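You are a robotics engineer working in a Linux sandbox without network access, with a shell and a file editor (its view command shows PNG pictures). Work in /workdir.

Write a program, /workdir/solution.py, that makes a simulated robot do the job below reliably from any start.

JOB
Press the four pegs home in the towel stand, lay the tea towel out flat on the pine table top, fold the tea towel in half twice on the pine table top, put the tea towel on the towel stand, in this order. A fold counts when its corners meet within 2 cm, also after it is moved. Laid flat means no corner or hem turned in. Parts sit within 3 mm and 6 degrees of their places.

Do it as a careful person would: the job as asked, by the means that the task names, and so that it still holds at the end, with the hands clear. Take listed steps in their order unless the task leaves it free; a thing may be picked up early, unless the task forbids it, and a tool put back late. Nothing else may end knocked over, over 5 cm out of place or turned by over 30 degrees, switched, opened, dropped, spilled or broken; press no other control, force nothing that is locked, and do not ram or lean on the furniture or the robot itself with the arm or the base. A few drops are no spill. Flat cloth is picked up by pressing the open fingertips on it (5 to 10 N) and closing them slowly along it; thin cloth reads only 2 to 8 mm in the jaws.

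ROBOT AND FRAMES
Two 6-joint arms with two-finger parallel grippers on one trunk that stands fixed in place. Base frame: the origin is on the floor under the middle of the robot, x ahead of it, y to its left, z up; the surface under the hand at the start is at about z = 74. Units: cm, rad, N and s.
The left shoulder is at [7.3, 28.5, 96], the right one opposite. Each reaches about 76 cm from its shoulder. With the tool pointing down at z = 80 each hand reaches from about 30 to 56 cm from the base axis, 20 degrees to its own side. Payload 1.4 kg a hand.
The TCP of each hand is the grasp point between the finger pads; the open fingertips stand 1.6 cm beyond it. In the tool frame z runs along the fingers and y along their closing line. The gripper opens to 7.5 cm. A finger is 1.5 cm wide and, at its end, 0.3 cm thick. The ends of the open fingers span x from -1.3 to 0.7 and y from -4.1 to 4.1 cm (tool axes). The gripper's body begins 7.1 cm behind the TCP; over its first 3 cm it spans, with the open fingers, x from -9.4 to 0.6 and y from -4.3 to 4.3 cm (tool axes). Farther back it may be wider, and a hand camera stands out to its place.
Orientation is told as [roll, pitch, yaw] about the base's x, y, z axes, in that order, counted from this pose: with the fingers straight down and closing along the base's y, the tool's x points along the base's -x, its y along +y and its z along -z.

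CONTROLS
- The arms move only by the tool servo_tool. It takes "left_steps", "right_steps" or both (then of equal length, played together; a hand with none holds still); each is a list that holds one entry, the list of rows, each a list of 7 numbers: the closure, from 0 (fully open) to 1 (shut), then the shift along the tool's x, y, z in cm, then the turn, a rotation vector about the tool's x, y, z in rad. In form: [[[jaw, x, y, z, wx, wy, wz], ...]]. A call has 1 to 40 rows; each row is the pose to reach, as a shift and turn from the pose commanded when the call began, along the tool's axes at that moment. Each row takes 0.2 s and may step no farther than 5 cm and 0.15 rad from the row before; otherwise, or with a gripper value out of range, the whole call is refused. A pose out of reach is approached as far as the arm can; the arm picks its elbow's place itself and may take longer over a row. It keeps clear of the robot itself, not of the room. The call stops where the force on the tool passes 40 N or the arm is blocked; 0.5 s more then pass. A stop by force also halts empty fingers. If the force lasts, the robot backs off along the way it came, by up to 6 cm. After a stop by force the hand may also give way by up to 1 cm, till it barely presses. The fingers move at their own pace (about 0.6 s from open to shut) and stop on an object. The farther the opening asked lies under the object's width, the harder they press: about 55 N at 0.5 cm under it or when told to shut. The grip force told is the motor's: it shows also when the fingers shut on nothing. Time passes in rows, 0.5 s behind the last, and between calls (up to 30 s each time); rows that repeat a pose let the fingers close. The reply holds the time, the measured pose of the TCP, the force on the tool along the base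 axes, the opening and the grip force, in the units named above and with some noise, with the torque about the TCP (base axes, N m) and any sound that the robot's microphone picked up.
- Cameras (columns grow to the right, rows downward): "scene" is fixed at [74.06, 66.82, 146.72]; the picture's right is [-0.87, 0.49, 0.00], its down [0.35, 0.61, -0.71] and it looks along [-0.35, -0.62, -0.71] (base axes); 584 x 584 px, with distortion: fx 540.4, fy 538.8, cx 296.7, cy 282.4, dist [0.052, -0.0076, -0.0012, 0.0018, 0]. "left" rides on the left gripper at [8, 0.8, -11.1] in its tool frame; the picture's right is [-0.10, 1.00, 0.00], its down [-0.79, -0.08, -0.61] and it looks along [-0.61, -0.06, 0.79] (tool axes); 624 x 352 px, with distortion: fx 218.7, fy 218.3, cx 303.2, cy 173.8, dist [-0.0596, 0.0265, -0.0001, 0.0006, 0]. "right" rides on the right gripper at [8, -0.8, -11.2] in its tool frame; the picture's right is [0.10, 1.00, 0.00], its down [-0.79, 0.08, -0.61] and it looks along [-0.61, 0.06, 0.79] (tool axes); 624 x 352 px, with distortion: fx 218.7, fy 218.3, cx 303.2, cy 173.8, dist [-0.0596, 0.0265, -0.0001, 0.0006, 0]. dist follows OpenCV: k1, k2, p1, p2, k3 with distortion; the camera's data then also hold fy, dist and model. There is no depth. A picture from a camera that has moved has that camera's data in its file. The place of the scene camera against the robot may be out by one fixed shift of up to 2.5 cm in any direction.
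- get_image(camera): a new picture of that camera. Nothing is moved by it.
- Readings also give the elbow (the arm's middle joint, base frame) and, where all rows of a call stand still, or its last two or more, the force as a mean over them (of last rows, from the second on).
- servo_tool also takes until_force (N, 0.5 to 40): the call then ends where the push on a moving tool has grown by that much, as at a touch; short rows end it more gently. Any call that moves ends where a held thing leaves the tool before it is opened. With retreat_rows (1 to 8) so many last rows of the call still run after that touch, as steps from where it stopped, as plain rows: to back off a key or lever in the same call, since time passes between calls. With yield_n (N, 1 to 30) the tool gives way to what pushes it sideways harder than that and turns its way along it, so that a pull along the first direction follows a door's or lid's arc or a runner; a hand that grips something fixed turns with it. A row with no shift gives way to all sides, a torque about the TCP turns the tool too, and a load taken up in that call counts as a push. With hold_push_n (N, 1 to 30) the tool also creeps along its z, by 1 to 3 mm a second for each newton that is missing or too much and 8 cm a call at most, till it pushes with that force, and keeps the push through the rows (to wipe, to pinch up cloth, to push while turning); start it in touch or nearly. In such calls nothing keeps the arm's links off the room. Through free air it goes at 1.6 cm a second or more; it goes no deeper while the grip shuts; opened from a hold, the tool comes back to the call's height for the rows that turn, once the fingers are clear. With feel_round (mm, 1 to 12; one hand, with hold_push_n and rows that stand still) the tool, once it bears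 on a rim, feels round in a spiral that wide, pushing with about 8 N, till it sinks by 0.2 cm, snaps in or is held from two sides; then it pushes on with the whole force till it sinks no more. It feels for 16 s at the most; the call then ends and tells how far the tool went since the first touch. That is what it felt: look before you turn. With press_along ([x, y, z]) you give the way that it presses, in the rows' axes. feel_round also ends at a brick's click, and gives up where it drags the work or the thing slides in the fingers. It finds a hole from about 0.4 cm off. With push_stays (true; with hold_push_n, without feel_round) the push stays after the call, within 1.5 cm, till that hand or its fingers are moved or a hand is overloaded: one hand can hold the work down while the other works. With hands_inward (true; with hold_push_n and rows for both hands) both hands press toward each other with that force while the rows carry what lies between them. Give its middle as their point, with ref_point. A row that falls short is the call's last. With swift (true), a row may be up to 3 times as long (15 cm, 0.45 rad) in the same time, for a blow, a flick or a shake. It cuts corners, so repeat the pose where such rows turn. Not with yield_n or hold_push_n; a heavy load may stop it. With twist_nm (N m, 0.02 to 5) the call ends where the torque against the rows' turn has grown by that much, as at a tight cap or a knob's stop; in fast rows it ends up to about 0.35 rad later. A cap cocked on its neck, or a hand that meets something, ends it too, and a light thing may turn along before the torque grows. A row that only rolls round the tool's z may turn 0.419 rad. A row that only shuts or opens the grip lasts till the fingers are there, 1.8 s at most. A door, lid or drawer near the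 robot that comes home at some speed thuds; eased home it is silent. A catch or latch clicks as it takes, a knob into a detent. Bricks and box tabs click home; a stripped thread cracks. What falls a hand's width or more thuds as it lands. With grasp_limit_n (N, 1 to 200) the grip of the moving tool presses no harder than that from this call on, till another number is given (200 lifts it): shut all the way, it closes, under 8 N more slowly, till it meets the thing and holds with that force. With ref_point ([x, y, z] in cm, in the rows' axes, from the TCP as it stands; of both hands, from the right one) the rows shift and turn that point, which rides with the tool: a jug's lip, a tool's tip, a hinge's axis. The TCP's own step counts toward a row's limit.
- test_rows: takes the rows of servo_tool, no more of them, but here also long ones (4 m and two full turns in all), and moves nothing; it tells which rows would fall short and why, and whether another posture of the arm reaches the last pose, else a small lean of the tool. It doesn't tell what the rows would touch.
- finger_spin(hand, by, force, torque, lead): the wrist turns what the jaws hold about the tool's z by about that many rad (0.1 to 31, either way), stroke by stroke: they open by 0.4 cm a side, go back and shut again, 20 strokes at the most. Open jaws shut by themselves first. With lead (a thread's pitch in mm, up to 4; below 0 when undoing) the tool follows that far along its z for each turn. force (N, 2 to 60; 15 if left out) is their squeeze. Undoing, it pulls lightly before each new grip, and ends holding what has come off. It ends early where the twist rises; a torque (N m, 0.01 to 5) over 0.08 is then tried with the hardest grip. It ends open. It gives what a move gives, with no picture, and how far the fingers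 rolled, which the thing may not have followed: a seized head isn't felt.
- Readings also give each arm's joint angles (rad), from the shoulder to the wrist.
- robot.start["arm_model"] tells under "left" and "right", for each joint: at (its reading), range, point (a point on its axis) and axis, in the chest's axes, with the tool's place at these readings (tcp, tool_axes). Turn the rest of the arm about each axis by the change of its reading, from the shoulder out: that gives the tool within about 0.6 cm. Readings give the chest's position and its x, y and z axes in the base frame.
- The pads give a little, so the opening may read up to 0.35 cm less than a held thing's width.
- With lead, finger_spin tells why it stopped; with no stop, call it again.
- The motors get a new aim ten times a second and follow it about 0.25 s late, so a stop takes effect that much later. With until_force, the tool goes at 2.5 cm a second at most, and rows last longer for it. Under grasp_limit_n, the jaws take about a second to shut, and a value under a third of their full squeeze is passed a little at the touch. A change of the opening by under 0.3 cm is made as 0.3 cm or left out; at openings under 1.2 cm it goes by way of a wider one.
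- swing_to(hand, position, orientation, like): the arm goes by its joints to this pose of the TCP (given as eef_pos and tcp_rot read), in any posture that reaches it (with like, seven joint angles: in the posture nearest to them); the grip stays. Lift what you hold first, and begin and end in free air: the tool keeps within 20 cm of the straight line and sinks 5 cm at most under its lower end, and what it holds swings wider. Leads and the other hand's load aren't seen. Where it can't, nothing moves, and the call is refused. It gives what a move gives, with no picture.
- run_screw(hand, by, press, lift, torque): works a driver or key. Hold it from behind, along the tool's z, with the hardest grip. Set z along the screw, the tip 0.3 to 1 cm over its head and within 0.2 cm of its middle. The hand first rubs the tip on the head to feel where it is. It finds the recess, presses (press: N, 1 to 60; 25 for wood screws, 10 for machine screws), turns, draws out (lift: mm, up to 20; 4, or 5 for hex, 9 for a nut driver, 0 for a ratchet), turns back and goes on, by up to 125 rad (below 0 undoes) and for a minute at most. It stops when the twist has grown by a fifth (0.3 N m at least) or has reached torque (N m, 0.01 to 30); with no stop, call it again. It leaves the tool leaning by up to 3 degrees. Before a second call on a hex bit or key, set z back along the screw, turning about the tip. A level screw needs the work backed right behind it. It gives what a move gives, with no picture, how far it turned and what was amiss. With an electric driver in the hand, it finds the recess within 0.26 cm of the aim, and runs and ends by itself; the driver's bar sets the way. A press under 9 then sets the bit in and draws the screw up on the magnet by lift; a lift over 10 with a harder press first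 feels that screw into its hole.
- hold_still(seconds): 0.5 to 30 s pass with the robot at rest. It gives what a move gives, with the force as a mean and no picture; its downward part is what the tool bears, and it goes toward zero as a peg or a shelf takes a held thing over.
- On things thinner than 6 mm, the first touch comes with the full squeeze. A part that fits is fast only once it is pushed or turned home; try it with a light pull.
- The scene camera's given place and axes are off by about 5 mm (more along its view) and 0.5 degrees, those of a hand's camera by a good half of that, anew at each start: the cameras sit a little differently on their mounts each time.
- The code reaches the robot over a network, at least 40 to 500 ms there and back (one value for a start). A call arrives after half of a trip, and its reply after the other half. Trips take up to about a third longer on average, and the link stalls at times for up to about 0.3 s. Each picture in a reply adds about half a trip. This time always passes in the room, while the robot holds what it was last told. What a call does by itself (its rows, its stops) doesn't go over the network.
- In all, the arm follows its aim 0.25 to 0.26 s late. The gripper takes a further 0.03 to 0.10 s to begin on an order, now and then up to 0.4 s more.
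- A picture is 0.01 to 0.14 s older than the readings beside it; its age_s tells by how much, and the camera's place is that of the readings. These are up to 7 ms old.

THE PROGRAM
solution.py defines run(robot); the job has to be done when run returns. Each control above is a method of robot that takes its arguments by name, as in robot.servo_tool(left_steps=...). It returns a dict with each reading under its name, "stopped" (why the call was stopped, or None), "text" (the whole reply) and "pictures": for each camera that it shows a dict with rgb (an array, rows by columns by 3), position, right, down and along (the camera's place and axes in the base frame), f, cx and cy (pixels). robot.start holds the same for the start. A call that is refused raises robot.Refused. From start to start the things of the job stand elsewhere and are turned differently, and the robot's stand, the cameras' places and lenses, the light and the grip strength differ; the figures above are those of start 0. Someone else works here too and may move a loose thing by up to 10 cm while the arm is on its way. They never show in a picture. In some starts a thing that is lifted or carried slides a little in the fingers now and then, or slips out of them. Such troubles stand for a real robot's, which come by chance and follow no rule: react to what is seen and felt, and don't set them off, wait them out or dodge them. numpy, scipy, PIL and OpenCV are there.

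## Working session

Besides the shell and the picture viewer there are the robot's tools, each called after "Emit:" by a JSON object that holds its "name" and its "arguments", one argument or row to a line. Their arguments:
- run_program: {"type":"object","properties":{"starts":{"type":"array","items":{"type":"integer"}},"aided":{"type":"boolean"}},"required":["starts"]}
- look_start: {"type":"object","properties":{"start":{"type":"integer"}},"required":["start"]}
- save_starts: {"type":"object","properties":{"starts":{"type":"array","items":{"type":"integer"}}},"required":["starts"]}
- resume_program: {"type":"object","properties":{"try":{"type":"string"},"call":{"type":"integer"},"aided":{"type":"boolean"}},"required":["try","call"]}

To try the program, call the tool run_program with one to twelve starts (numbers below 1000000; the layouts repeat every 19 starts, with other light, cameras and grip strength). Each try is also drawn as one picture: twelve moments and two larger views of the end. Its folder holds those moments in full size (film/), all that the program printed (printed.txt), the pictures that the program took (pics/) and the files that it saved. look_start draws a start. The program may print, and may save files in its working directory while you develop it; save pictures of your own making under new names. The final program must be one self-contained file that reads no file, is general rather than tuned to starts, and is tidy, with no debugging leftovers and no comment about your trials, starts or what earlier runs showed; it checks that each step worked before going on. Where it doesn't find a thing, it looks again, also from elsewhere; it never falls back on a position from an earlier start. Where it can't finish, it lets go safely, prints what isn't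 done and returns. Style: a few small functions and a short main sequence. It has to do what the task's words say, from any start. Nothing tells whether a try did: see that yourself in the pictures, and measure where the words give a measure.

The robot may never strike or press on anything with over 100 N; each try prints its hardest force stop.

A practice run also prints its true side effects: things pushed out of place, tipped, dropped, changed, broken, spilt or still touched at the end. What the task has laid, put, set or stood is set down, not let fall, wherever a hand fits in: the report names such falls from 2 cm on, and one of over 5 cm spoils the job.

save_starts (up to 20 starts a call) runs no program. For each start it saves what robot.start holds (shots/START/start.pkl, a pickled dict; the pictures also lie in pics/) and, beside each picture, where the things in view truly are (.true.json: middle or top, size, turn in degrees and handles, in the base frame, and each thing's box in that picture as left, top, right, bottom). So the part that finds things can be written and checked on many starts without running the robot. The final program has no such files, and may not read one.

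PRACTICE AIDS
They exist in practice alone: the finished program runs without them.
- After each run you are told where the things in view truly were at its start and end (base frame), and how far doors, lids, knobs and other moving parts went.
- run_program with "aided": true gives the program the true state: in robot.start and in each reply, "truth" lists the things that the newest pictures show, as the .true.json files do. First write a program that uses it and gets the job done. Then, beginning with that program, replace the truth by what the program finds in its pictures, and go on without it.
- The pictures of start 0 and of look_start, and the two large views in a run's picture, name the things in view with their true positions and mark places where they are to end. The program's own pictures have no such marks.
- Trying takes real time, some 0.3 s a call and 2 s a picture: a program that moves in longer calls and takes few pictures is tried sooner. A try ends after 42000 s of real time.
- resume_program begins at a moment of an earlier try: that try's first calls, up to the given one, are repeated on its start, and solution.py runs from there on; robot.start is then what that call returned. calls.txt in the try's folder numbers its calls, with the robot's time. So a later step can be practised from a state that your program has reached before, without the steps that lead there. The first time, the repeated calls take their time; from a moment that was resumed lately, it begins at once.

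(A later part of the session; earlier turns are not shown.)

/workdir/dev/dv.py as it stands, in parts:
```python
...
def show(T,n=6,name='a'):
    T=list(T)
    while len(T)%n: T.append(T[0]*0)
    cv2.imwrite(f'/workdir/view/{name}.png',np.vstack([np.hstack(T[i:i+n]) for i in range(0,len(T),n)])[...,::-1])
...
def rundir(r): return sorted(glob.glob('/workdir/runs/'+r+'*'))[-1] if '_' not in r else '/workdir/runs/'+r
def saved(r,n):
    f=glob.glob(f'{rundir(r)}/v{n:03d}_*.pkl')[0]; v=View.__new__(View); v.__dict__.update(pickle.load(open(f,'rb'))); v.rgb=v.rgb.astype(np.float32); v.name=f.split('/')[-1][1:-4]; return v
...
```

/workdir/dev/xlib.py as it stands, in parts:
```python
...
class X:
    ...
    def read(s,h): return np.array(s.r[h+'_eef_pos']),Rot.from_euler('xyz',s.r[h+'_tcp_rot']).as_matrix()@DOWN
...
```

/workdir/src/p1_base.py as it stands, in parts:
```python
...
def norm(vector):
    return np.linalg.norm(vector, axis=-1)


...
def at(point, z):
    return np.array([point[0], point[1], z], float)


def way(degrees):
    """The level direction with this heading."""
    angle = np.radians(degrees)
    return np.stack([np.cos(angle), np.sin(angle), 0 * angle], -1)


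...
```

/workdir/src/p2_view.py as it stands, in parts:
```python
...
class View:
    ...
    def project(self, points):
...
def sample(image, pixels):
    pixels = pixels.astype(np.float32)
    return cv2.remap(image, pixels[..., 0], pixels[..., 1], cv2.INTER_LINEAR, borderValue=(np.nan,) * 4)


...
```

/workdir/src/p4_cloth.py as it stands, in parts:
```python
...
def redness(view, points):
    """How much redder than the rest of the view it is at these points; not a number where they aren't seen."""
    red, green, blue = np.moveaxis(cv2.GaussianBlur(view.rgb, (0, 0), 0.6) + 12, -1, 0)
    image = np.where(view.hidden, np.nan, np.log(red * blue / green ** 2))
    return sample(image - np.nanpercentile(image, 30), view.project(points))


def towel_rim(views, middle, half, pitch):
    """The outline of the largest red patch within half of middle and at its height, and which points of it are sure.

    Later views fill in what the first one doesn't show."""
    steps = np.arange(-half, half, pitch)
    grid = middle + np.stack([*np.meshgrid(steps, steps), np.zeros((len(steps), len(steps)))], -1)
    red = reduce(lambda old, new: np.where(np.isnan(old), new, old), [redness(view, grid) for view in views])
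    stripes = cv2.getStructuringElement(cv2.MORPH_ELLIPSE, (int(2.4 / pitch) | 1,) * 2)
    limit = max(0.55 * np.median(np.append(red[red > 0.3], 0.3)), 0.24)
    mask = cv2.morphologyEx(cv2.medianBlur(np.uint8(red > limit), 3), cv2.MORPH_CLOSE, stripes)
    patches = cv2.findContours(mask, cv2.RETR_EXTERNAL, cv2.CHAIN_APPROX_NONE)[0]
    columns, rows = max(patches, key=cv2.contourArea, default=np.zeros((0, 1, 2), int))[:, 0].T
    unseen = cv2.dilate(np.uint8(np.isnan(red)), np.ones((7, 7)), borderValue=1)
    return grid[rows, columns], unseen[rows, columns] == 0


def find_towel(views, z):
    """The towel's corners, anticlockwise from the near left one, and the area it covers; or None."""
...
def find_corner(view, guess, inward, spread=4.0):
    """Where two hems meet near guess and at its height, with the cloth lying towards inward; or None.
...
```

```bash
cd /workdir && cat src/p3_find.py src/p7_pegs.py
```

```text
# ---------------------------------------------------------------- finding the stand and the pegs

def square(stand, half, z):
    """The corners of a square about the middle of a stand, which is given as x, y and heading."""
    return at(stand, z) + half * np.sqrt(2) * way(stand[2] + 45 + 90 * np.arange(4.0))


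def on_board(values, points):
    """Points given about the middle of a board's top, for each row of values: x, y, z, heading and two tilts."""
    axes = Rotation.from_euler("zxy", values[:, 3:], degrees=True).as_matrix()
    return values[:, None, :3] + points @ axes.swapaxes(1, 2)


def fit_board(view, tilt):
    """The place of the stand's board as a view shows it, seemingly tilted by up to tilt; or None."""
    out = way(np.repeat(90 * np.arange(4.0), 14))
    rim = BOARD_HALF * out + np.tile(np.linspace(-1, 1, 14), 4)[:, None] * (BOARD_HALF - 0.7) * np.cross(UP, out)

    def outline(v):
        top = on_board(v, rim)
        facing = ((view.eye - top) * (on_board(v, rim + out) - top)).sum(-1) > 0
        return top - (BOARD - TABLE) * facing[..., None] * UP

    found, _ = fit(view, outline, browner_inside, [54, 32, BOARD, 0, 0, 0], [17, 24, 0, 47, 0, 0], blur=6, count=9000)
    for blur in (4, 2):
        found, merit = fit(view, outline, browner_inside, found, [2.5, 2.5, 3, 5, tilt, tilt], blur)
    return found if merit > 0.4 else None


def find_stand(view):
    """The stand's x, y and heading, or None."""
    found = fit_board(view, 0)
    return None if found is None else np.r_[view.slide(found[:3], BOARD)[:2], found[3]]


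def find_hole(view, guess, spread, least=0.45):
    """The middle of a hole near guess and at its height, or None."""
    rim = guess + HOLE_RADIUS * way(np.arange(0, 360, 10.0))
    shift, merit = fit(view, lambda v: rim + v[:, None], black_inside, [0, 0, 0], [spread, spread, 0], blur=1.5)
    return guess + shift if merit > least else None


def peg_outline(eye, middles, axes):
    """Outlines of pegs with these middles and directions."""
    axes = np.broadcast_to(unit(axes), middles.shape)
    side = PEG_RADIUS * unit(np.cross(axes, eye - middles))
    near, half = np.cross(side, axes), PEG_LENGTH / 2 - 0.05
    level = ((eye - middles) * axes).sum(1)[:, None]
    angles = np.linspace(0.25, np.pi - 0.25, 9)[:, None, None]
    run = np.linspace(0.4 - half, half - 0.4, 11)[:, None, None]
    parts = []
    for end in (1, -1):
        bulge = end * np.sign(level + end * half) * near
        parts += [end * (side * np.cos(angles) - half * axes) + bulge * np.sin(angles), end * (run * axes - side)]
    return middles[:, None] + np.concatenate(parts).swapaxes(0, 1)


def peg_edge(inside, outside):
    """An edge with bare wood inside it."""
    red, green, blue = np.moveaxis(inside / (inside.sum(-1, keepdims=True) + 0.1), -1, 0)
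    return any_edge(inside, outside) * np.clip((red - blue) / 0.06, 0, 1) * np.clip((0.2 - red + green) / 0.05, 0, 1)


def find_standing_peg(view, foot, spread, count=3000, least=0.2):
    """The foot of an upright peg within spread of foot and at its height, or None."""
    def outline(v):
        return peg_outline(view.eye, v, UP)

    rise = PEG_LENGTH / 2 * UP
    middle, _ = fit(view, outline, peg_edge, foot + rise, at(spread * np.ones(2), 0), count=count)
    middle, merit = fit(view, outline, peg_edge, middle, [0.6, 0.6, 0.6], blur=1.2, count=1000)
    return at(middle, foot[2]) if merit > least else None


def find_foot(view, foot):
    """Where the foot of the upright peg in the fingers shows, near the given place; that place if it doesn't."""
    rim = np.roll(peg_outline(view.eye, (foot + PEG_LENGTH / 2 * UP)[None], UP)[0], 2, axis=0)[:13]
    shift, merit = fit(view, lambda v: rim + v[:, None], any_edge, [0, 0, 0], [0.7, 0.7, 0], blur=1.5, count=1000)
    return foot + shift if merit > 0.2 else foot


def find_miss(view, foot, hole):
    """The way from a peg's foot on the board to the hole under it, by the black crescent beside the foot."""
    away = unit(at(foot - view.eye, 0))
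    axes, patch = np.array([away, np.cross(UP, away)]), np.float32([[3, 3], [3, -3], [-3, -3], [-3, 3]])
    corners = view.project(foot + patch @ axes).astype(np.float32)
    grid = np.stack(np.meshgrid(*map(np.arange, corners.min(0).round(), corners.max(0))), -1).astype(np.float32)
    u, v = np.moveaxis(cv2.perspectiveTransform(grid, cv2.getPerspectiveTransform(corners, patch)), -1, 0).astype(float)
    guess, distance = axes @ (hole - foot), away @ (foot - view.eye)
    used = ((np.hypot(u - guess[0], v - guess[1]) < 1.45) | (np.hypot(u, v) < 1.3)) & (u < 0.7)
    grey = sample(view.rgb.mean(2), grid)[used]
    grey, shade = grey / np.median(grey), np.exp(-(v / 0.7) ** 2)

    def drawn(edge, blur):
        return cv2.GaussianBlur(np.clip(0.5 - edge / (np.hypot(*np.gradient(edge)) + 1e-6), 0, 1), (0, 0), blur)

    def misfit(x):
        du, dv = u - x[0], v - x[1]
        peg_rim = np.hypot(np.minimum(du, 0), dv) - PEG_RADIUS * (1 + np.maximum(du, 0) / distance)
        peg = drawn(peg_rim, x[4])
        board = 1 - drawn(np.minimum(peg_rim, np.hypot(du - x[2], dv - x[3]) - HOLE_RADIUS), x[4])
        tones = [peg * k for k in (1, v, v * v, shade)] + [board * k for k in (1, u, v, v * v, shade, u * shade)]
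        tones, rest = np.stack(tones, -1)[used], grey - 0.13 * (1 - board - peg)[used]
        return np.r_[tones @ np.linalg.lstsq(tones, rest, rcond=None)[0] - rest, 2 * x[:2], 2 * (x[4] - 0.8)]

    bounds = [-1, -1, -3, -3, 0.4], [1, 1, 3, 3, 1.5]
    best = min((least_squares(misfit, [0, 0, *np.clip(start, -2, 2), 0.8], bounds=bounds, loss="soft_l1", f_scale=0.1,
                              x_scale=0.1, max_nfev=25) for start in (guess, [-0.3, 0.3], [-0.3, -0.3])),
               key=lambda result: result.cost)
    chamfer = 0.17 * min(distance / (view.eye - foot)[2], 1.6)
    log('   fit', best.x, best.cost)
    return (best.x[2:4] + [chamfer, 0]) @ axes


# ---------------------------------------------------------------- the pegs

GRIP_HEIGHT = 4.0
TRAY_FLOOR = TABLE + 0.4
RELAY = np.array([40.0, -4.0, TABLE])


def holds_peg(arm):
    return 1.4 < arm.width() < 2.1


def over_peg(arm, foot, height, tilt):
    """The pose that puts the middle of the pads on the upright through foot, so high above it."""
    point, turn = arm.outward(foot + height * UP, tilt)
    return point + 0.6 * turn[:, 0], turn


def take_standing_peg(arm, foot, tilt):
    """Grips an upright peg. Gives where its foot is in the tool's axes."""
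    for height, spread in ((11.5, 2.2), (8.0, 1.0)):
        arm.move(over_peg(arm, foot, height, tilt), jaw=0.5)
        foot = find_standing_peg(arm.look(), foot, spread)
        if foot is None:
            raise Trouble("the peg is no longer where it was")
    arm.move(over_peg(arm, foot, GRIP_HEIGHT, tilt), step=2)
    arm.grip(1.0)
    point, turn = arm.pose()
    arm.drop = (turn.T @ (foot - point)) * [1, 0, 1]
    return arm.drop


def carrying(arm, drop, foot, tilt):
    """The pose that brings the held peg's foot, at drop in the tool's axes, to this place."""
    if not holds_peg(arm):
        raise Trouble("the peg is not in the fingers")
    turn = arm.outward(foot, tilt)[1]
    return foot - turn @ drop, turn


def stand_peg(arm, drop, tilt):
    """Stands the held peg between the two hands."""
    arm.move(carrying(arm, drop, RELAY + 3 * UP, tilt))
    arm.look(); log("carried", arm.width(), pegs_near(arm))
    arm.move(carrying(arm, drop, RELAY - 0.7 * UP, tilt), step=1)
    arm.grip(0.5)
    arm.shift(8 * UP, step=2)


def peg_in_tray(arm):
    for place in ([41, -24], [41, -35], [45, -29], [42, -15]):
        arm.move(arm.outward(at(place, 92), -4), jaw=0.5)
        foot = find_standing_peg(arm.look(), at(place, TRAY_FLOOR), np.array([7.5, 10]), count=12000, least=0.62)
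        if foot is not None:
            return foot
    raise Trouble("no peg is to be seen")


def peg_at_relay(cell):
    cell.right.move(over_peg(cell.right, RELAY, 14, 5), jaw=0.5)
    foot = find_standing_peg(cell.right.look(), RELAY, 4.0, count=8000, least=0.5)
    cell.park(cell.right)
    return foot


def fetch_peg(cell):
    """The right hand brings a peg from the tray to the left one. Gives its foot."""
    right = cell.right
    foot = peg_in_tray(right)
    drop = take_standing_peg(right, foot, 5)
    right.shift(7 * UP, step=2)
    right.move((at(RELAY, right.goal()[0][2]), right.outward(RELAY, 5)[1]))
    stand_peg(right, drop, 5)
    foot = find_standing_peg(right.look(), RELAY, 2.0)
    cell.park(right)
    if foot is None:
        raise Trouble("the peg did not stay upright")
    return foot


def held_foot(arm, drop):
    point, turn = arm.pose()
    return point + turn @ drop


def touch_down(arm, point, turn):
    """Comes down on point always by the same way, so that friction and play in the joints leave the same error."""
    out, aside = unit(at(point - arm.root, 0)), turn[:, 1]
    arm.move((at(arm.goal()[0], point[2] + 2.4), turn), (point + 2.6 * UP - 1.5 * out + 1.3 * aside, turn),
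             (point + 1.3 * UP, turn), (point + 0.6 * UP, turn), (point - 0.1 * UP, turn),
             arm.pressing(point - 0.3 * UP, turn, 3.0), step=1.6)


def press_home(arm, turn, level):
    """Tries the peg with a light push and, if it sinks under level, presses until it snaps. Tells whether it is in."""
    start, arm.sounds = arm.pose()[0], ""
    for force in (13, 22, 31):
        with contextlib.suppress(Trouble):
            arm.move(arm.pressing(start - 0.5 * UP, turn, force), step=2.5, rest=2, patience=0)
        z = arm.pose()[0][2]
        arm.move(arm.pressing(at(start, level - 0.8), turn, 1.0), step=3)
        log("press", force, z - level, arm.pose()[0][2] - level)
        if "snap" in arm.sounds or arm.pose()[0][2] > level - 0.35:
            break
    return "snap" in arm.sounds or arm.pose()[0][2] < level - 0.35


def work_peg_in(arm, drop, hole, tilt):
    """Sets the held peg a little beyond the hole, sees the miss, and corrects it until the peg goes home."""
    point, turn = carrying(arm, drop, hole + 0.9 * unit(at(hole - arm.root, 0)), tilt)
    level, first, aims = 0, hole, []
    for _ in range(10):
        touch_down(arm, point, turn)
        foot, height = held_foot(arm, drop), arm.pose()[0][2]
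        miss = find_miss(arm.look(), foot, at(hole, foot[2]))
        level, hole = max(level, height), foot + miss
        log("peck", miss, 'foot', foot - first, 'hole', hole - first, 'land', arm.pose()[0] - point, arm.width(), pegs_near(arm))
        if not holds_peg(arm) or norm((hole - first)[:2]) > 1.3:
            break
        if (height < level - 0.15 or norm(miss) < 0.22) and press_home(arm, turn, level):
            return True
        aims.append(point + miss)
        point = np.mean(aims[-3:], axis=0)
    return False


def insert_peg(cell, foot, hole):
    arm = cell.left
    tilt = arm.least_tilt(hole + (GRIP_HEIGHT + 2.5) * UP, 10)
    drop = take_standing_peg(arm, foot, tilt)
    arm.shift(4 * UP, step=2)
    point, turn = arm.pose()
    drop = turn.T @ (find_foot(arm.look(), held_foot(arm, drop)) - point)
    log("held", drop, tilt, pegs_near(arm))
    out = unit(at(hole - arm.root, 0))
    above = carrying(arm, drop, hole + 5.5 * UP - (tilt - 10) / 12 * out, tilt)
    arm.move((at(arm.goal()[0], above[0][2]), arm.goal()[1]), above)
    hole = find_hole(arm.look(), hole, 2.5)
    if hole is not None:
        arm.move(carrying(arm, drop, hole + 2.5 * UP, tilt))
        hole = find_hole(arm.look(), hole, 1.2)
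    if hole is None or not work_peg_in(arm, drop, hole, tilt):
        arm.move((at(arm.goal()[0], above[0][2]), arm.goal()[1]), carrying(arm, drop, RELAY + 7 * UP, tilt))
        stand_peg(arm, drop, tilt)
        raise Trouble("the peg did not go into its hole")
    log('home', held_foot(arm, drop) - hole)
    arm.grip(0.5)
    arm.move((arm.goal()[0] + 3 * UP - out, above[1]), above, step=2)
    arm.look(); log('DONE', pegs_near(arm))
    cell.park(arm)


def stand_back(cell):
    """Puts down what the hands hold, raises them and takes them out of the way."""
    for arm in (cell.left, cell.right):
        with contextlib.suppress(Trouble, cell.robot.Refused):
            point, turn = arm.pose()
            arm.move((at(point, max(point[2], TABLE + 14)), turn), jaw=None if holds_peg(arm) else 0.5, step=2)
            if holds_peg(arm):
                stand_peg(arm, arm.drop, 5 if arm is cell.right else 20)
            cell.park(arm)


def press_pegs(cell):
    empty, failures = list(np.argsort(norm(square(cell.stand, HOLE_HALF, BOARD) - cell.left.root))), 0
    while empty:
        try:
            foot = (peg_at_relay(cell) if failures else None)
            foot = fetch_peg(cell) if foot is None else foot
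            insert_peg(cell, foot, square(cell.locate_stand(), HOLE_HALF, BOARD)[empty[-1]])
            empty.pop()
        except Trouble as trouble:
            log('RETRY', trouble)
            failures += 1
            stand_back(cell)
            if failures > 4:
                raise
```

```bash
cd /workdir && cat dev/c.sh dev/debug.py dev/spy.py dev/dv.py dev/stack.py dev/t21.py; ls runs/066_start0 runs/066_start0/pics | head -80
```

```text
#!/bin/bash
# c.sh ["experiment body"]: build src + diagnostics (+ resume experiment)
cd /workdir
if [ -n "$1" ]; then sed -n '1,/^    return cell/p' dev/clib.py > dev/var.py; printf 'def experiment(robot):\n    %s\n' "$1" >> dev/var.py; ./build.sh dev/spy.py dev/var.py; else ./build.sh dev/spy.py; fi


# ---- dev wrapper
import pickle, time, traceback
np.set_printoptions(precision=2, suppress=True, linewidth=200)
DBG = dict(n=0, clock=0, truth=None, fits=[], views=[], calls=0)
LOG = open('log.txt', 'w')
def truth(name):
    return [t for t in DBG['truth'] or [] if t['name'] == name and 'centre' in t]
def log(*a):
    print(f"{DBG['clock']:6.1f} c{DBG['calls']} p{DBG['n']}", *[round(float(x), 2) if isinstance(x, (float, np.floating)) else (x.round(2).tolist() if isinstance(x, np.ndarray) else x) for x in a], file=LOG, flush=True)
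def note(view, outline, merit, x):
    DBG['fits'].append((DBG['n'], view.project(outline), float(merit), np.array(x)))
class Spy:
    def __init__(s, robot): s.r = robot; s.start = robot.start; s.Refused = robot.Refused; DBG['truth'] = robot.start.get('truth')
    def __getattr__(s, name):
        def f(**kw):
            r = getattr(s.r, name)(**kw); DBG['clock'] = r.get('clock', DBG['clock']); DBG['calls'] += 1
            if name == 'get_image': DBG['truth'] = r.get('truth')
            if r.get('heard') or r.get('stopped'): log('  !!', name, r.get('heard'), r.get('stopped'))
            for k in r:
                if 'out of reach' in k: log('  !!', k, r[k])
            return r
        return f
def _spy_view(f):
    def g(self, *a, **k):
        v = f(self, *a, **k); DBG['n'] += 1
        d = dict(v.__dict__); d['rgb'] = v.rgb.astype(np.uint8); d['truth'] = DBG['truth']; d['clock'] = DBG['clock']
        if isinstance(self, Arm): d['pose'] = self.pose(); d['width'] = self.width(); d['q'] = self.state[self.side + '_joint angles']; d['read'] = self.reading()
        pickle.dump(d, open(f"v{DBG['n']:03d}_{getattr(self, 'side', 'scene')}.pkl", 'wb'))
        return v
    return g
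Arm.look = _spy_view(Arm.look); Cell.scene = _spy_view(Cell.scene)
_run = run
def run(robot):
    t = time.time()
    try:
        (experiment if 'experiment' in globals() else _run)(Spy(robot))
    except Exception:
        log(traceback.format_exc()); print(traceback.format_exc().splitlines()[-1][:150])
    pickle.dump(DBG['fits'], open('fits.pk', 'wb')); print('real s', int(time.time() - t))
def pegs_near(arm):
    P = truth('pine peg')
    if not P: return ''
    p, R = arm.pose(); t = min(P, key=lambda t: norm(t['centre'] - p)); c = np.array(t['centre']); S = truth('towel stand'); d = ''
    if S:
        H = square([*S[0]['centre'][:2], S[0]['yaw']], HOLE_HALF, BOARD); d = H[norm(H - c).argmin()] - c; d = d[:2].round(2).tolist() if norm(d[:2]) < 3 else ''
    return f"[true {t['centre']} tilt {t['tilt']} inhand {(R.T @ (c - p)).round(1).tolist()} tohole {d}]"


# ---- cloth diagnostics
import json
OUT = open('data.jsonl', 'w')
def rec(kind, **k):
    print(json.dumps(dict(kind=kind, n=DBG['n'], c=DBG['calls']) | {a: (np.round(b, 2).tolist() if isinstance(b, (np.ndarray, float, list)) else b) for a, b in k.items()}), file=OUT, flush=True)
def towel():
    T = truth('tea towel'); return T[0] if T else None
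def rel(c, o, t): return (np.array(c) - o) @ np.array([way(t), way(t + 90), UP]).T
def spread(c): return norm(c[:, None] - c).max()
def peek():
    DBG['cell'].scene(); T = towel()
    if T is None: DBG['cell'].left.look(); T = towel()
    return T
def wrap(name, after):
    f = globals()[name]
    def g(*a, **k):
        r = f(*a, **k)
        try: after(r, *a, **k)
        except Exception: log('spy failed', name, traceback.format_exc().splitlines()[-1])
        return r
    globals()[name] = g
_init = Cell.__init__
def _keep(self, robot): _init(self, robot); DBG['cell'] = self
Cell.__init__ = _keep
def _corner(r, view, guess, inward, spread=4):
    T = towel(); c = np.array(T['own_corners']); near = [i for i in range(4) if norm(c[i] - guess) < 8]; P = c[near] if near else np.array(T['corners'])[[norm(np.array(T['corners']) - guess).argmin()]]
    rec('corner', which=''.join('ABCD'[i] for i in near) or 'K', inward=round(float(inward)), found=None if r is None else r[0][:2], tip=None if r is None else rel(r[1], r[0], inward)[:2], true=rel(P, at(guess if r is None else r[0], 74), inward))
wrap('find_corner', _corner)
def _held(kind, arms):
    T = peek(); c = np.array(T['own_corners'])
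    for a in arms:
        a.look(); q = (c - a.tip()) @ a.pose()[1]; rec(kind, side=a.side, w=a.width(), jaws=q[norm(q) < 7], **DBG['before'])
wrap('pinch', lambda r, arm, *a: _held('pinch', [arm])); wrap('grip_overhang', lambda r, arm, *a: _held('face', [arm]))
def _laid(r, tips, course):
    T = peek(); c = np.array(T['own_corners'])
    for a in tips: a.look()
    if norm(c[0] - c[1]) > 15: rec('fold1', AD=rel(c[0], c[3], course), BC=rel(c[1], c[2], course), D=c[3] - [0, 0, 74], course=float(course))
    else: rec('fold2', miss=rel(c, c[1:3].mean(0), course), worst=float(spread(c)), S=c[1:3].mean(0) - [0, 0, 74], course=float(course), rim=np.array(T['corners'])[:, :2])
wrap('lay_onto', _laid)
def _flat(r, corners, area):
    T = peek(); c = np.array(T['own_corners']); rec('flat', ok=bool(r), seen=norm(corners - np.roll(corners, -1, 0)), area=area / 1360, open=T['lies_open'], top=T['top_z'] - 74, sides=norm(c - np.roll(c, -1, 0)), z=c[:, 2] - 74)
wrap('lies_flat', _flat)
wrap('folding_spot', lambda r, cell: rec('spot', spot=r, stand=cell.stand))
wrap('find_edge', lambda r, view: rec('edge', x=r and float(r)))
wrap('find_tray', lambda r, view: rec('tray', off=None if r is None else r.mean(0) - truth('peg tray')[0]['centre']))
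def _end(r, cell, *a):
    T = peek(); c = np.array(T['own_corners']); rec('end', miss=rel(c, c.mean(0), cell.stand[2]), worst=float(spread(c)), centre=np.array(T['centre']) - at(cell.stand, BOARD), open=T['lies_open'])
wrap('put_on_stand', _end)
_close = close_slowly
def close_slowly(arm, pose):
    arm.look(); T = towel() or peek(); c = np.array(T['own_corners']); R = arm.pose()[1]; q = rel(c, arm.tip(), heading(-R[:, 0]))
    DBG['before'] = dict(at=q[norm(q) < 5], roll=round(float(np.degrees(np.arcsin(R[2, 1]))), 1), tilt=round(float(np.degrees(np.arcsin(R[2, 0])))), open=arm.width())
    _close(arm, pose)
import sys,glob,pickle,time
for f in sorted(glob.glob('/workdir/src/p*.py')): exec(compile(open(f).read(),f,'exec'))
np.set_printoptions(precision=2,suppress=True,linewidth=200)
def tile(view,outs,label='',size=200,pad=25):
    uv=np.concatenate([view.project(o) for o in outs]); c=(uv.min(0)+uv.max(0))/2; r=max((uv.max(0)-uv.min(0)).max()/2+pad,20); k=size/(2*r)
    M=np.array([[k,0,size/2-k*c[0]],[0,k,size/2-k*c[1]]]); im=cv2.warpAffine(view.rgb.astype(np.uint8),M,(size,size),flags=cv2.INTER_CUBIC)
    for p in uv: cv2.circle(im,tuple(np.round((M@np.r_[p,1])*16).astype(int).tolist()),12,(0,255,0),-1,cv2.LINE_AA,4)
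    cv2.putText(im,label,(3,13),0,0.42,(0,90,255),1,cv2.LINE_AA); return im
def show(T,n=6,name='a'):
    T=list(T)
    while len(T)%n: T.append(T[0]*0)
    cv2.imwrite(f'/workdir/view/{name}.png',np.vstack([np.hstack(T[i:i+n]) for i in range(0,len(T),n)])[...,::-1])
import json
def shot(s):
    d=pickle.load(open(f'/workdir/shots/{s}/start.pkl','rb')); t=json.load(open(f'/workdir/shots/{s}/pics/000_scene.true.json'))['things']; return d,t
LAST={}
def note(v,o,m,x): LAST.update(v=v,o=o,m=m,x=x)
def rundir(r): return sorted(glob.glob('/workdir/runs/'+r+'*'))[-1] if '_' not in r else '/workdir/runs/'+r
def saved(r,n):
    f=glob.glob(f'{rundir(r)}/v{n:03d}_*.pkl')[0]; v=View.__new__(View); v.__dict__.update(pickle.load(open(f,'rb'))); v.rgb=v.rgb.astype(np.float32); v.name=f.split('/')[-1][1:-4]; return v
def tile2(v,uvs,label,size,box=None,pad=20):
    uv=np.concatenate(uvs) if uvs else np.zeros((0,2))
    if box is None: c=(uv.min(0)+uv.max(0))/2; r=max((uv.max(0)-uv.min(0)).max()/2+pad,20)
    else: c=np.array(box[:2]); r=box[2]
    k=size/(2*r); M=np.array([[k,0,size/2-k*c[0]],[0,k,size/2-k*c[1]]]); im=cv2.warpAffine(v.rgb.astype(np.uint8),M,(size,size),flags=cv2.INTER_CUBIC)
    for p in uv: cv2.circle(im,tuple(np.round((M@np.r_[p,1])*16).astype(int).tolist()),10,(0,255,0),-1,cv2.LINE_AA,4)
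    cv2.putText(im,label,(3,13),0,0.42,(0,90,255),1,cv2.LINE_AA); return im
import cv2,numpy as np,sys,subprocess,shlex
ims=[]
for a in sys.argv[1:]:
    a=shlex.split(a); s='sh'
    if a[0] in ('top','near','zoom','cv'): s=a.pop(0)
    if subprocess.run(['python3',f'/workdir/dev/{s}.py']+a,stderr=subprocess.DEVNULL).returncode==0: ims.append(cv2.imread('/workdir/view/a.png'))
ims=ims or [np.zeros((20,20,3),np.uint8)]
W=max(i.shape[1] for i in ims); cv2.imwrite('/workdir/view/a.png',np.vstack([np.pad(i,((0,0),(0,W-i.shape[1]),(0,0))) for i in ims]))
exec(open('/workdir/dev/dv.py').read())
for s in range(19):
    d,t=shot(s); v=View(d['pictures']['scene']); T=[x for x in t if x['name']=='tea towel'][0]; S=[x for x in t if x['name']=='towel stand' and 'centre' in x][0]
    st=find_stand(v); sh=at(np.array(S['centre'])[:2]-st[:2],0); v=v.corrected(np.eye(4),sh)
    t0=time.time(); f=find_towel(v); e=find_edge(v); P=v.project(np.array([[90,-33,74],[83,8,74],[26,-10,74],[30,12,74]]))
    print(s,v.eye.round(0),(f[0]-T['own_corners'])[:,:2].round(1).tolist() if f else None,e and round(e,1),round(LAST['m'],2),((P>0)&(P<584)).all(1)*1,round(time.time()-t0,1))
runs/066_start0:
calls.txt
data.jsonl
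film
film.png
fits.pk
log.txt
pics
printed.txt
solution.py
v001_right.pkl
v002_scene.pkl
v003_scene.pkl
v004_right.pkl
v005_left.pkl
v006_scene.pkl
v007_left.pkl
v008_right.pkl
v009_right.pkl
v010_scene.pkl
v011_right.pkl
v012_scene.pkl
v013_scene.pkl
v014_right.pkl
v015_left.pkl
v016_scene.pkl
v017_left.pkl
v018_right.pkl
v019_right.pkl
v020_scene.pkl
v021_right.pkl
v022_scene.pkl
v023_scene.pkl
v024_right.pkl
v025_left.pkl
v026_scene.pkl
v027_left.pkl
v028_right.pkl
v029_right.pkl
v030_scene.pkl
v031_right.pkl
v032_scene.pkl
v033_scene.pkl

runs/066_start0/pics:
214_scene.json
214_scene.png
216_right.json
216_right.png
218_scene.json
218_scene.png
220_scene.json
220_scene.png
222_right.json
222_right.png
226_left.json
226_left.png
230_scene.json
230_scene.png
231_left.json
231_left.png
233_right.json
233_right.png
236_right.json
236_right.png
239_scene.json
239_scene.png
240_right.json
240_right.png
248_scene.json
248_scene.png
249_scene.json
249_scene.png
251_right.json
251_right.png
255_left.json
255_left.png
258_scene.json
258_scene.png
259_left.json
```

```bash
cd /workdir && cat > dev/t22.py <<'E'
exec(open('/workdir/dev/dv.py').read())
T=[]
for r,n in (('066',12),('066',22),('065',30),('066',3)):
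    v=saved(r,n); steps=np.arange(-35,35,0.2); mid=np.array([62,-12,74.]); grid=mid+np.stack([*np.meshgrid(steps,steps),np.zeros((len(steps),)*2)],-1)
    red=redness(v,grid); rgb=np.nan_to_num(sample(v.rgb,v.project(grid))).astype(np.uint8)
    print(v.name,np.median(red[red>0.3]))
    T+=[rgb[::-1],np.repeat(np.uint8(np.clip(np.nan_to_num(red)*250,0,255))[::-1,:,None],3,2)]
show(T,4)
E
python3 dev/t22.py; cat runs/066_start0/data.jsonl | cut -c1-260
```

```text
012_scene 0.82499135
022_scene 0.8249745
030_right 0.38125116
003_scene 0.85795736
{"kind": "edge", "n": 1, "c": 3, "x": 29.45}
{"kind": "tray", "n": 1, "c": 3, "off": [0.05, -0.06, 0.4]}
{"kind": "spot", "n": 2, "c": 5, "spot": [26.85, -8.6, 74.0], "stand": [47.97, 27.23, -3.53]}
{"kind": "corner", "n": 4, "c": 9, "which": "A", "inward": -51, "found": [44.96, -16.87], "tip": [-1.09, -0.15], "true": [[-1.06, -0.25, 0.1]]}
{"kind": "pinch", "n": 7, "c": 17, "side": "left", "w": 0.2, "jaws": [[1.45, 0.05, -0.97]], "at": [[-1.63, -0.86, -0.67]], "roll": 2.9, "tilt": -37, "open": 3.74}
{"kind": "corner", "n": 8, "c": 19, "which": "B", "inward": 44, "found": [45.5, -40.68], "tip": [0.35, -0.07], "true": [[0.41, -0.16, 0.1]]}
{"kind": "pinch", "n": 11, "c": 26, "side": "right", "w": 0.15, "jaws": [[-0.37, -0.03, -0.78]], "at": [[0.2, -0.11, 0.13]], "roll": 2.6, "tilt": 1, "open": 3.43}
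{"kind": "flat", "n": 13, "c": 34, "ok": false, "seen": [26.63, 39.16, 28.19, 38.71], "area": 0.79, "open": 1.0, "top": 1.1, "sides": [33.38, 40.03, 34.08, 39.28], "z": [0.9, 0.2, 0.1, 0.1]}
{"kind": "corner", "n": 14, "c": 36, "which": "A", "inward": -31, "found": [43.61, -4.36], "tip": [-1.05, -1.15], "true": [[-1.61, -1.6, 0.9]]}
{"kind": "pinch", "n": 17, "c": 44, "side": "left", "w": 0.2, "jaws": [[1.86, 0.06, -0.79]], "at": [[-2.0, -1.39, 0.45]], "roll": 4.1, "tilt": -11, "open": 3.75}
{"kind": "corner", "n": 18, "c": 46, "which": "B", "inward": 64, "found": [49.06, -37.72], "tip": [1.54, 1.4], "true": [[0.17, 0.15, 0.2]]}
{"kind": "pinch", "n": 21, "c": 53, "side": "right", "w": 0.15, "jaws": [[-0.13, 0.05, -0.99]], "at": [[-0.04, -0.61, 0.21]], "roll": 2.6, "tilt": 0, "open": 3.43}
{"kind": "flat", "n": 23, "c": 61, "ok": false, "seen": [26.98, 39.15, 28.1, 38.82], "area": 0.79, "open": 1.0, "top": 1.1, "sides": [33.03, 39.63, 33.92, 39.01], "z": [1.0, 1.1, 0.1, 0.1]}
{"kind": "corner", "n": 24, "c": 63, "which": "A", "inward": -30, "found": [40.53, -4.86], "tip": [0.02, 0.18], "true": [[-0.08, -0.32, 1.0]]}
{"kind": "pinch", "n": 27, "c": 71, "side": "left", "w": 0.21, "jaws": [[1.26, 0.24, -0.46]], "at": [[-1.66, -1.22, 0.66]], "roll": 2.7, "tilt": -10, "open": 3.79}
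{"kind": "corner", "n": 28, "c": 73, "which": "B", "inward": 65, "found": [48.29, -37.75], "tip": [1.5, 1.11], "true": [[0.68, 0.31, 1.1]]}
{"kind": "pinch", "n": 31, "c": 80, "side": "right", "w": 0.17, "jaws": [[0.05, 0.12, -1.55]], "at": [[-0.26, -0.16, 1.11]], "roll": 2.6, "tilt": 0, "open": 3.44}
{"kind": "flat", "n": 33, "c": 88, "ok": false, "seen": [26.97, 39.4, 28.19, 38.66], "area": 0.79, "open": 1.0, "top": 1.1, "sides": [33.38, 39.84, 33.96, 39.16], "z": [1.0, 0.7, 0.1, 0.1]}
```

View /workdir/view/a.png

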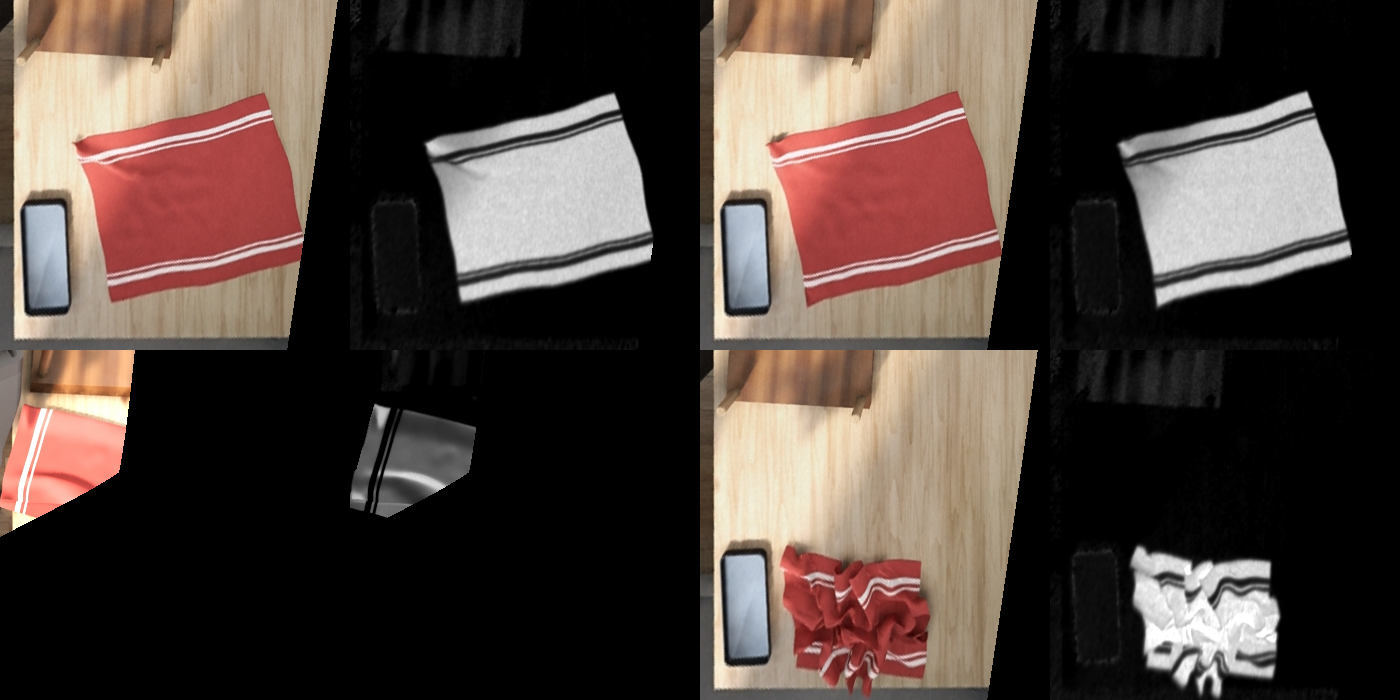

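```bash
cd /workdir && sed -i 's/int(2.4 \/ pitch)/int(3.8 \/ pitch)/; s/limit = max(0.55 \* np.median/limit = max(0.5 * np.median/' src/p4_cloth.py && cat > dev/t23.py <<'E'
exec(open('/workdir/dev/dv.py').read())
for r,n in (('066',12),('066',22),('066',32),('066',3)):
    v=saved(r,n); T=[x for x in v.truth if x['name']=='tea towel'][0]; t0=time.time()
    f=find_towel([v],74.); 
    print(v.name, None if f is None else ((f[0]-T['own_corners'])[:,:2].round(1).tolist(), f[1]/1360, norm(f[0]-np.roll(f[0],-1,0))), round(time.time()-t0,2))
for r in ('066','065','064'):
  try: L=[json.loads(l) for l in open(rundir(r)+'/data.jsonl')]
  except Exception: continue
  for d in L:
    if d['kind']!='corner': continue
    v=saved(r,d['n']); T=[x for x in v.truth if x['name']=='tea towel']
    if not T or d['which'] not in 'ABCD' or len(d['which'])!=1: continue
    c=np.array(T[0]['own_corners'])['ABCD'.index(d['which'])]; t0=time.time()
    f=find_corner(v,at(c,74)+[0.5,-0.5,0],d['inward']); M=np.array([way(d['inward']),way(d['inward']+90)]).T
    print(r,v.name,d['which'],'z',round(c[2]-74,1),None if f is None else ('wedge',((f[0]-c)@M).round(1).tolist(),'tip',((f[1]-c)@M).round(1).tolist()),round(time.time()-t0,2))
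E
python3 dev/t23.py
```

```text
012_scene None 0.05
022_scene None 0.04
032_scene None 0.03
003_scene ([[0.3, -0.4], [0.6, 0.1], [-0.2, 0.2], [-0.3, -0.1]], 0.4660147053494203, array([23.9 , 24.5 , 23.  , 26.37])) 0.03
066 004_right A z 0.1 ('wedge', [-0.1, -0.2], 'tip', [-0.0, 0.1]) 0.02
066 008_right B z 0.1 ('wedge', [-0.4, 0.2], 'tip', [-0.1, 0.1]) 0.02
066 014_right A z 0.9 ('wedge', [0.1, 0.3], 'tip', [0.5, 0.5]) 0.02
066 018_right B z 0.2 ('wedge', [-0.5, 0.1], 'tip', [-0.2, -0.1]) 0.02
066 024_right A z 1.0 ('wedge', [0.0, 0.3], 'tip', [0.1, 0.4]) 0.02
066 028_right B z 1.1 ('wedge', [-0.8, -0.4], 'tip', [-0.4, -0.4]) 0.02
065 004_right A z 0.1 ('wedge', [-0.0, -0.2], 'tip', [-0.0, 0.1]) 0.02
065 005_right B z 0.1 ('wedge', [-0.4, 0.2], 'tip', [-0.1, 0.2]) 0.02
065 009_right A z 1.6 ('wedge', [0.5, -0.0], 'tip', [0.2, 0.2]) 0.02
065 010_right B z 0.6 ('wedge', [-0.7, 0.2], 'tip', [-0.1, 0.1]) 0.02
065 014_right A z 0.9 ('wedge', [0.3, 1.0], 'tip', [-0.1, 0.4]) 0.02
065 015_right B z 0.1 ('wedge', [-0.5, -1.1], 'tip', [-0.0, -0.1]) 0.02
065 020_left A z 0.5 ('wedge', [0.5, -0.6], 'tip', [0.3, -0.6]) 0.02
065 021_right B z 1.0 ('wedge', [-0.4, -0.4], 'tip', [0.0, -0.2]) 0.02
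065 023_left D z -0.3 ('wedge', [-0.9, -0.6], 'tip', [-0.3, -0.8]) 0.02
065 024_right C z 0.1 ('wedge', [-0.3, -0.5], 'tip', [-0.1, -0.4]) 0.02
065 025_left D z -2.5 ('wedge', [-1.4, 0.7], 'tip', [-0.2, 1.0]) 0.02
065 026_right C z 0.1 ('wedge', [-0.2, -0.4], 'tip', [-0.0, -0.4]) 0.02
064 004_left A z 0.1 ('wedge', [1.5, -2.1], 'tip', [1.0, -0.9]) 0.02
```

```bash
cd /workdir && dev/c.sh "cell = resumed(robot, 0); towel_stages(cell)" && cat build.sh && sed -n '1,/^    return cell/p' dev/clib.py
```

```text
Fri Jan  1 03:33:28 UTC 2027
#!/bin/bash
cd /workdir; cat src/p*.py dev/debug.py "$@" > solution.py; python3 -m py_compile solution.py; date


# ---- cloth experiments
CAL = {0: ([47.95, 27.23, -3.31], [[0.04, -0.32, 0.12], [-1.0, -2.45, 2.97], [0.42, -0.54, -2.44]], [0.77, 0.48, -0.97]),
       10: ([51.86, 29.41, 15.08], [[0.03, 0.24, -0.2], [0.26, 3.63, 0.51], [1.71, 1.23, -2.2]], [-0.34, 0.19, -0.4]),
       11: ([51.69, 37.25, -10.38], [[0.09, -0.06, -0.09], [-1.71, -2.7, -1.34], [-0.53, 5.72, -1.86]], [1.24, -1.28, -0.17]),
       12: ([51.42, 35.05, 18.93], [[-0.22, -0.02, 0.34], [0.33, -3.1, 0.7], [0.34, 2.33, -1.18]], [-0.01, -0.02, -0.34]),
       2: ([50.01, 41.83, 8.02], [[0.16, -0.0, -0.01], [-2.04, -1.5, 0.56], [2.08, -1.09, -5.65]], [0.74, -0.22, -0.2]),
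       8: ([50.16, 30.68, 17.93], [[0.08, 0.16, 0.46], [-1.02, 2.84, 1.76], [1.26, -1.53, -2.0]], [-0.6, 0.74, -0.46]),
       9: ([50.64, 35.45, -5.15], [[-0.12, 0.17, -0.27], [0.53, 2.58, -1.02], [0.99, 2.95, -0.11]], [-0.13, -0.29, -0.1])}
def resumed(robot, start=None):
    robot.start = dict(robot.start, **{'chest position': [0, 0, 96.0], 'arm_model': {h: {'point': [[6.0, y, -4.09]]} for h, y in (('left', 30.), ('right', -30.))}})
    cell = Cell(robot); pic = robot.get_image(camera='scene')['pictures']['scene']; eye = np.array(pic['position'])
    if start is None:
        c = truth('towel stand')[0]['centre']; start = min(CAL, key=lambda s: norm(np.array(CAL[s][0][:2]) - c[:2]))
    stand, tw, shift = CAL[start]; tw = np.radians(tw)
    cell.stand, cell.scene_error = np.array(stand), (motion(eye, tw[0]), np.array(shift)); cell.left.twist, cell.right.twist = tw[1:]
    for arm in (cell.left, cell.right):
        arm.jaw = float(arm.width() < 0.8) or 1 - arm.width() / 7.5
        arm.command = arm.reading()
    return cell
```

Emit:
{"name": "resume_program", "arguments": {
  "try": "019_start0",
  "call": 180,
  "aided": true
}}

```text
start 0: the program ran to its end; ended at 410 s after 84 calls; force stops 0; side effects: tea towel is still touched; picture: runs/067_start0/film.png
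truly, at the start (base frame, cm): towel stand middle [47.8, 27.0, 74.8], turned -93.0 degrees; pine peg middle [35.9, -19.9, 77.4], turned -88.0 degrees; pine peg middle [36.2, -25.0, 77.4], turned -88.0 degrees; pine peg middle [36.4, -30.2, 77.4], turned -88.0 degrees; pine peg middle [36.6, -35.4, 77.4], turned -88.0 degrees; tea towel middle [58.4, -30.1, 75.2], its own corners [[44.1, -16.2, 74.1], [46.0, -40.5, 74.1], [71.2, -42.8, 74.1], [70.9, -19.5, 74.1]], 48% lying open; pine table top top [69.5, 40.0, 74.0], turned -90.0 degrees; towel stand top [47.8, 27.0, 75.7], turned -93.0 degrees; peg tray middle [36.3, -27.6, 74.6], turned -88.0 degrees
truly, at the end (base frame, cm): towel stand middle [47.9, 27.0, 74.8], turned -94.0 degrees; pine peg middle [59.3, 14.1, 77.5], turned -38.0 degrees; pine peg middle [34.9, 15.6, 77.5], turned -42.0 degrees; pine peg middle [60.8, 38.5, 77.5], turned 0.0 degrees; pine peg middle [36.4, 40.0, 77.5], turned 28.0 degrees; tea towel middle [44.7, -1.5, 76.9], its own corners [[31.4, 4.5, 88.5], [59.3, -6.4, 87.1], [57.1, -18.5, 74.2], [27.3, -7.9, 70.3]], 54% lying open; pine table top top [69.5, 40.0, 74.0], turned -90.0 degrees; towel stand top [47.9, 27.0, 75.7], turned -94.0 degrees; peg tray middle [36.3, -27.7, 74.6], turned -88.0 degrees
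<run_path>.Trouble: the towel's lower half does not come to lie straight
real s 456
```

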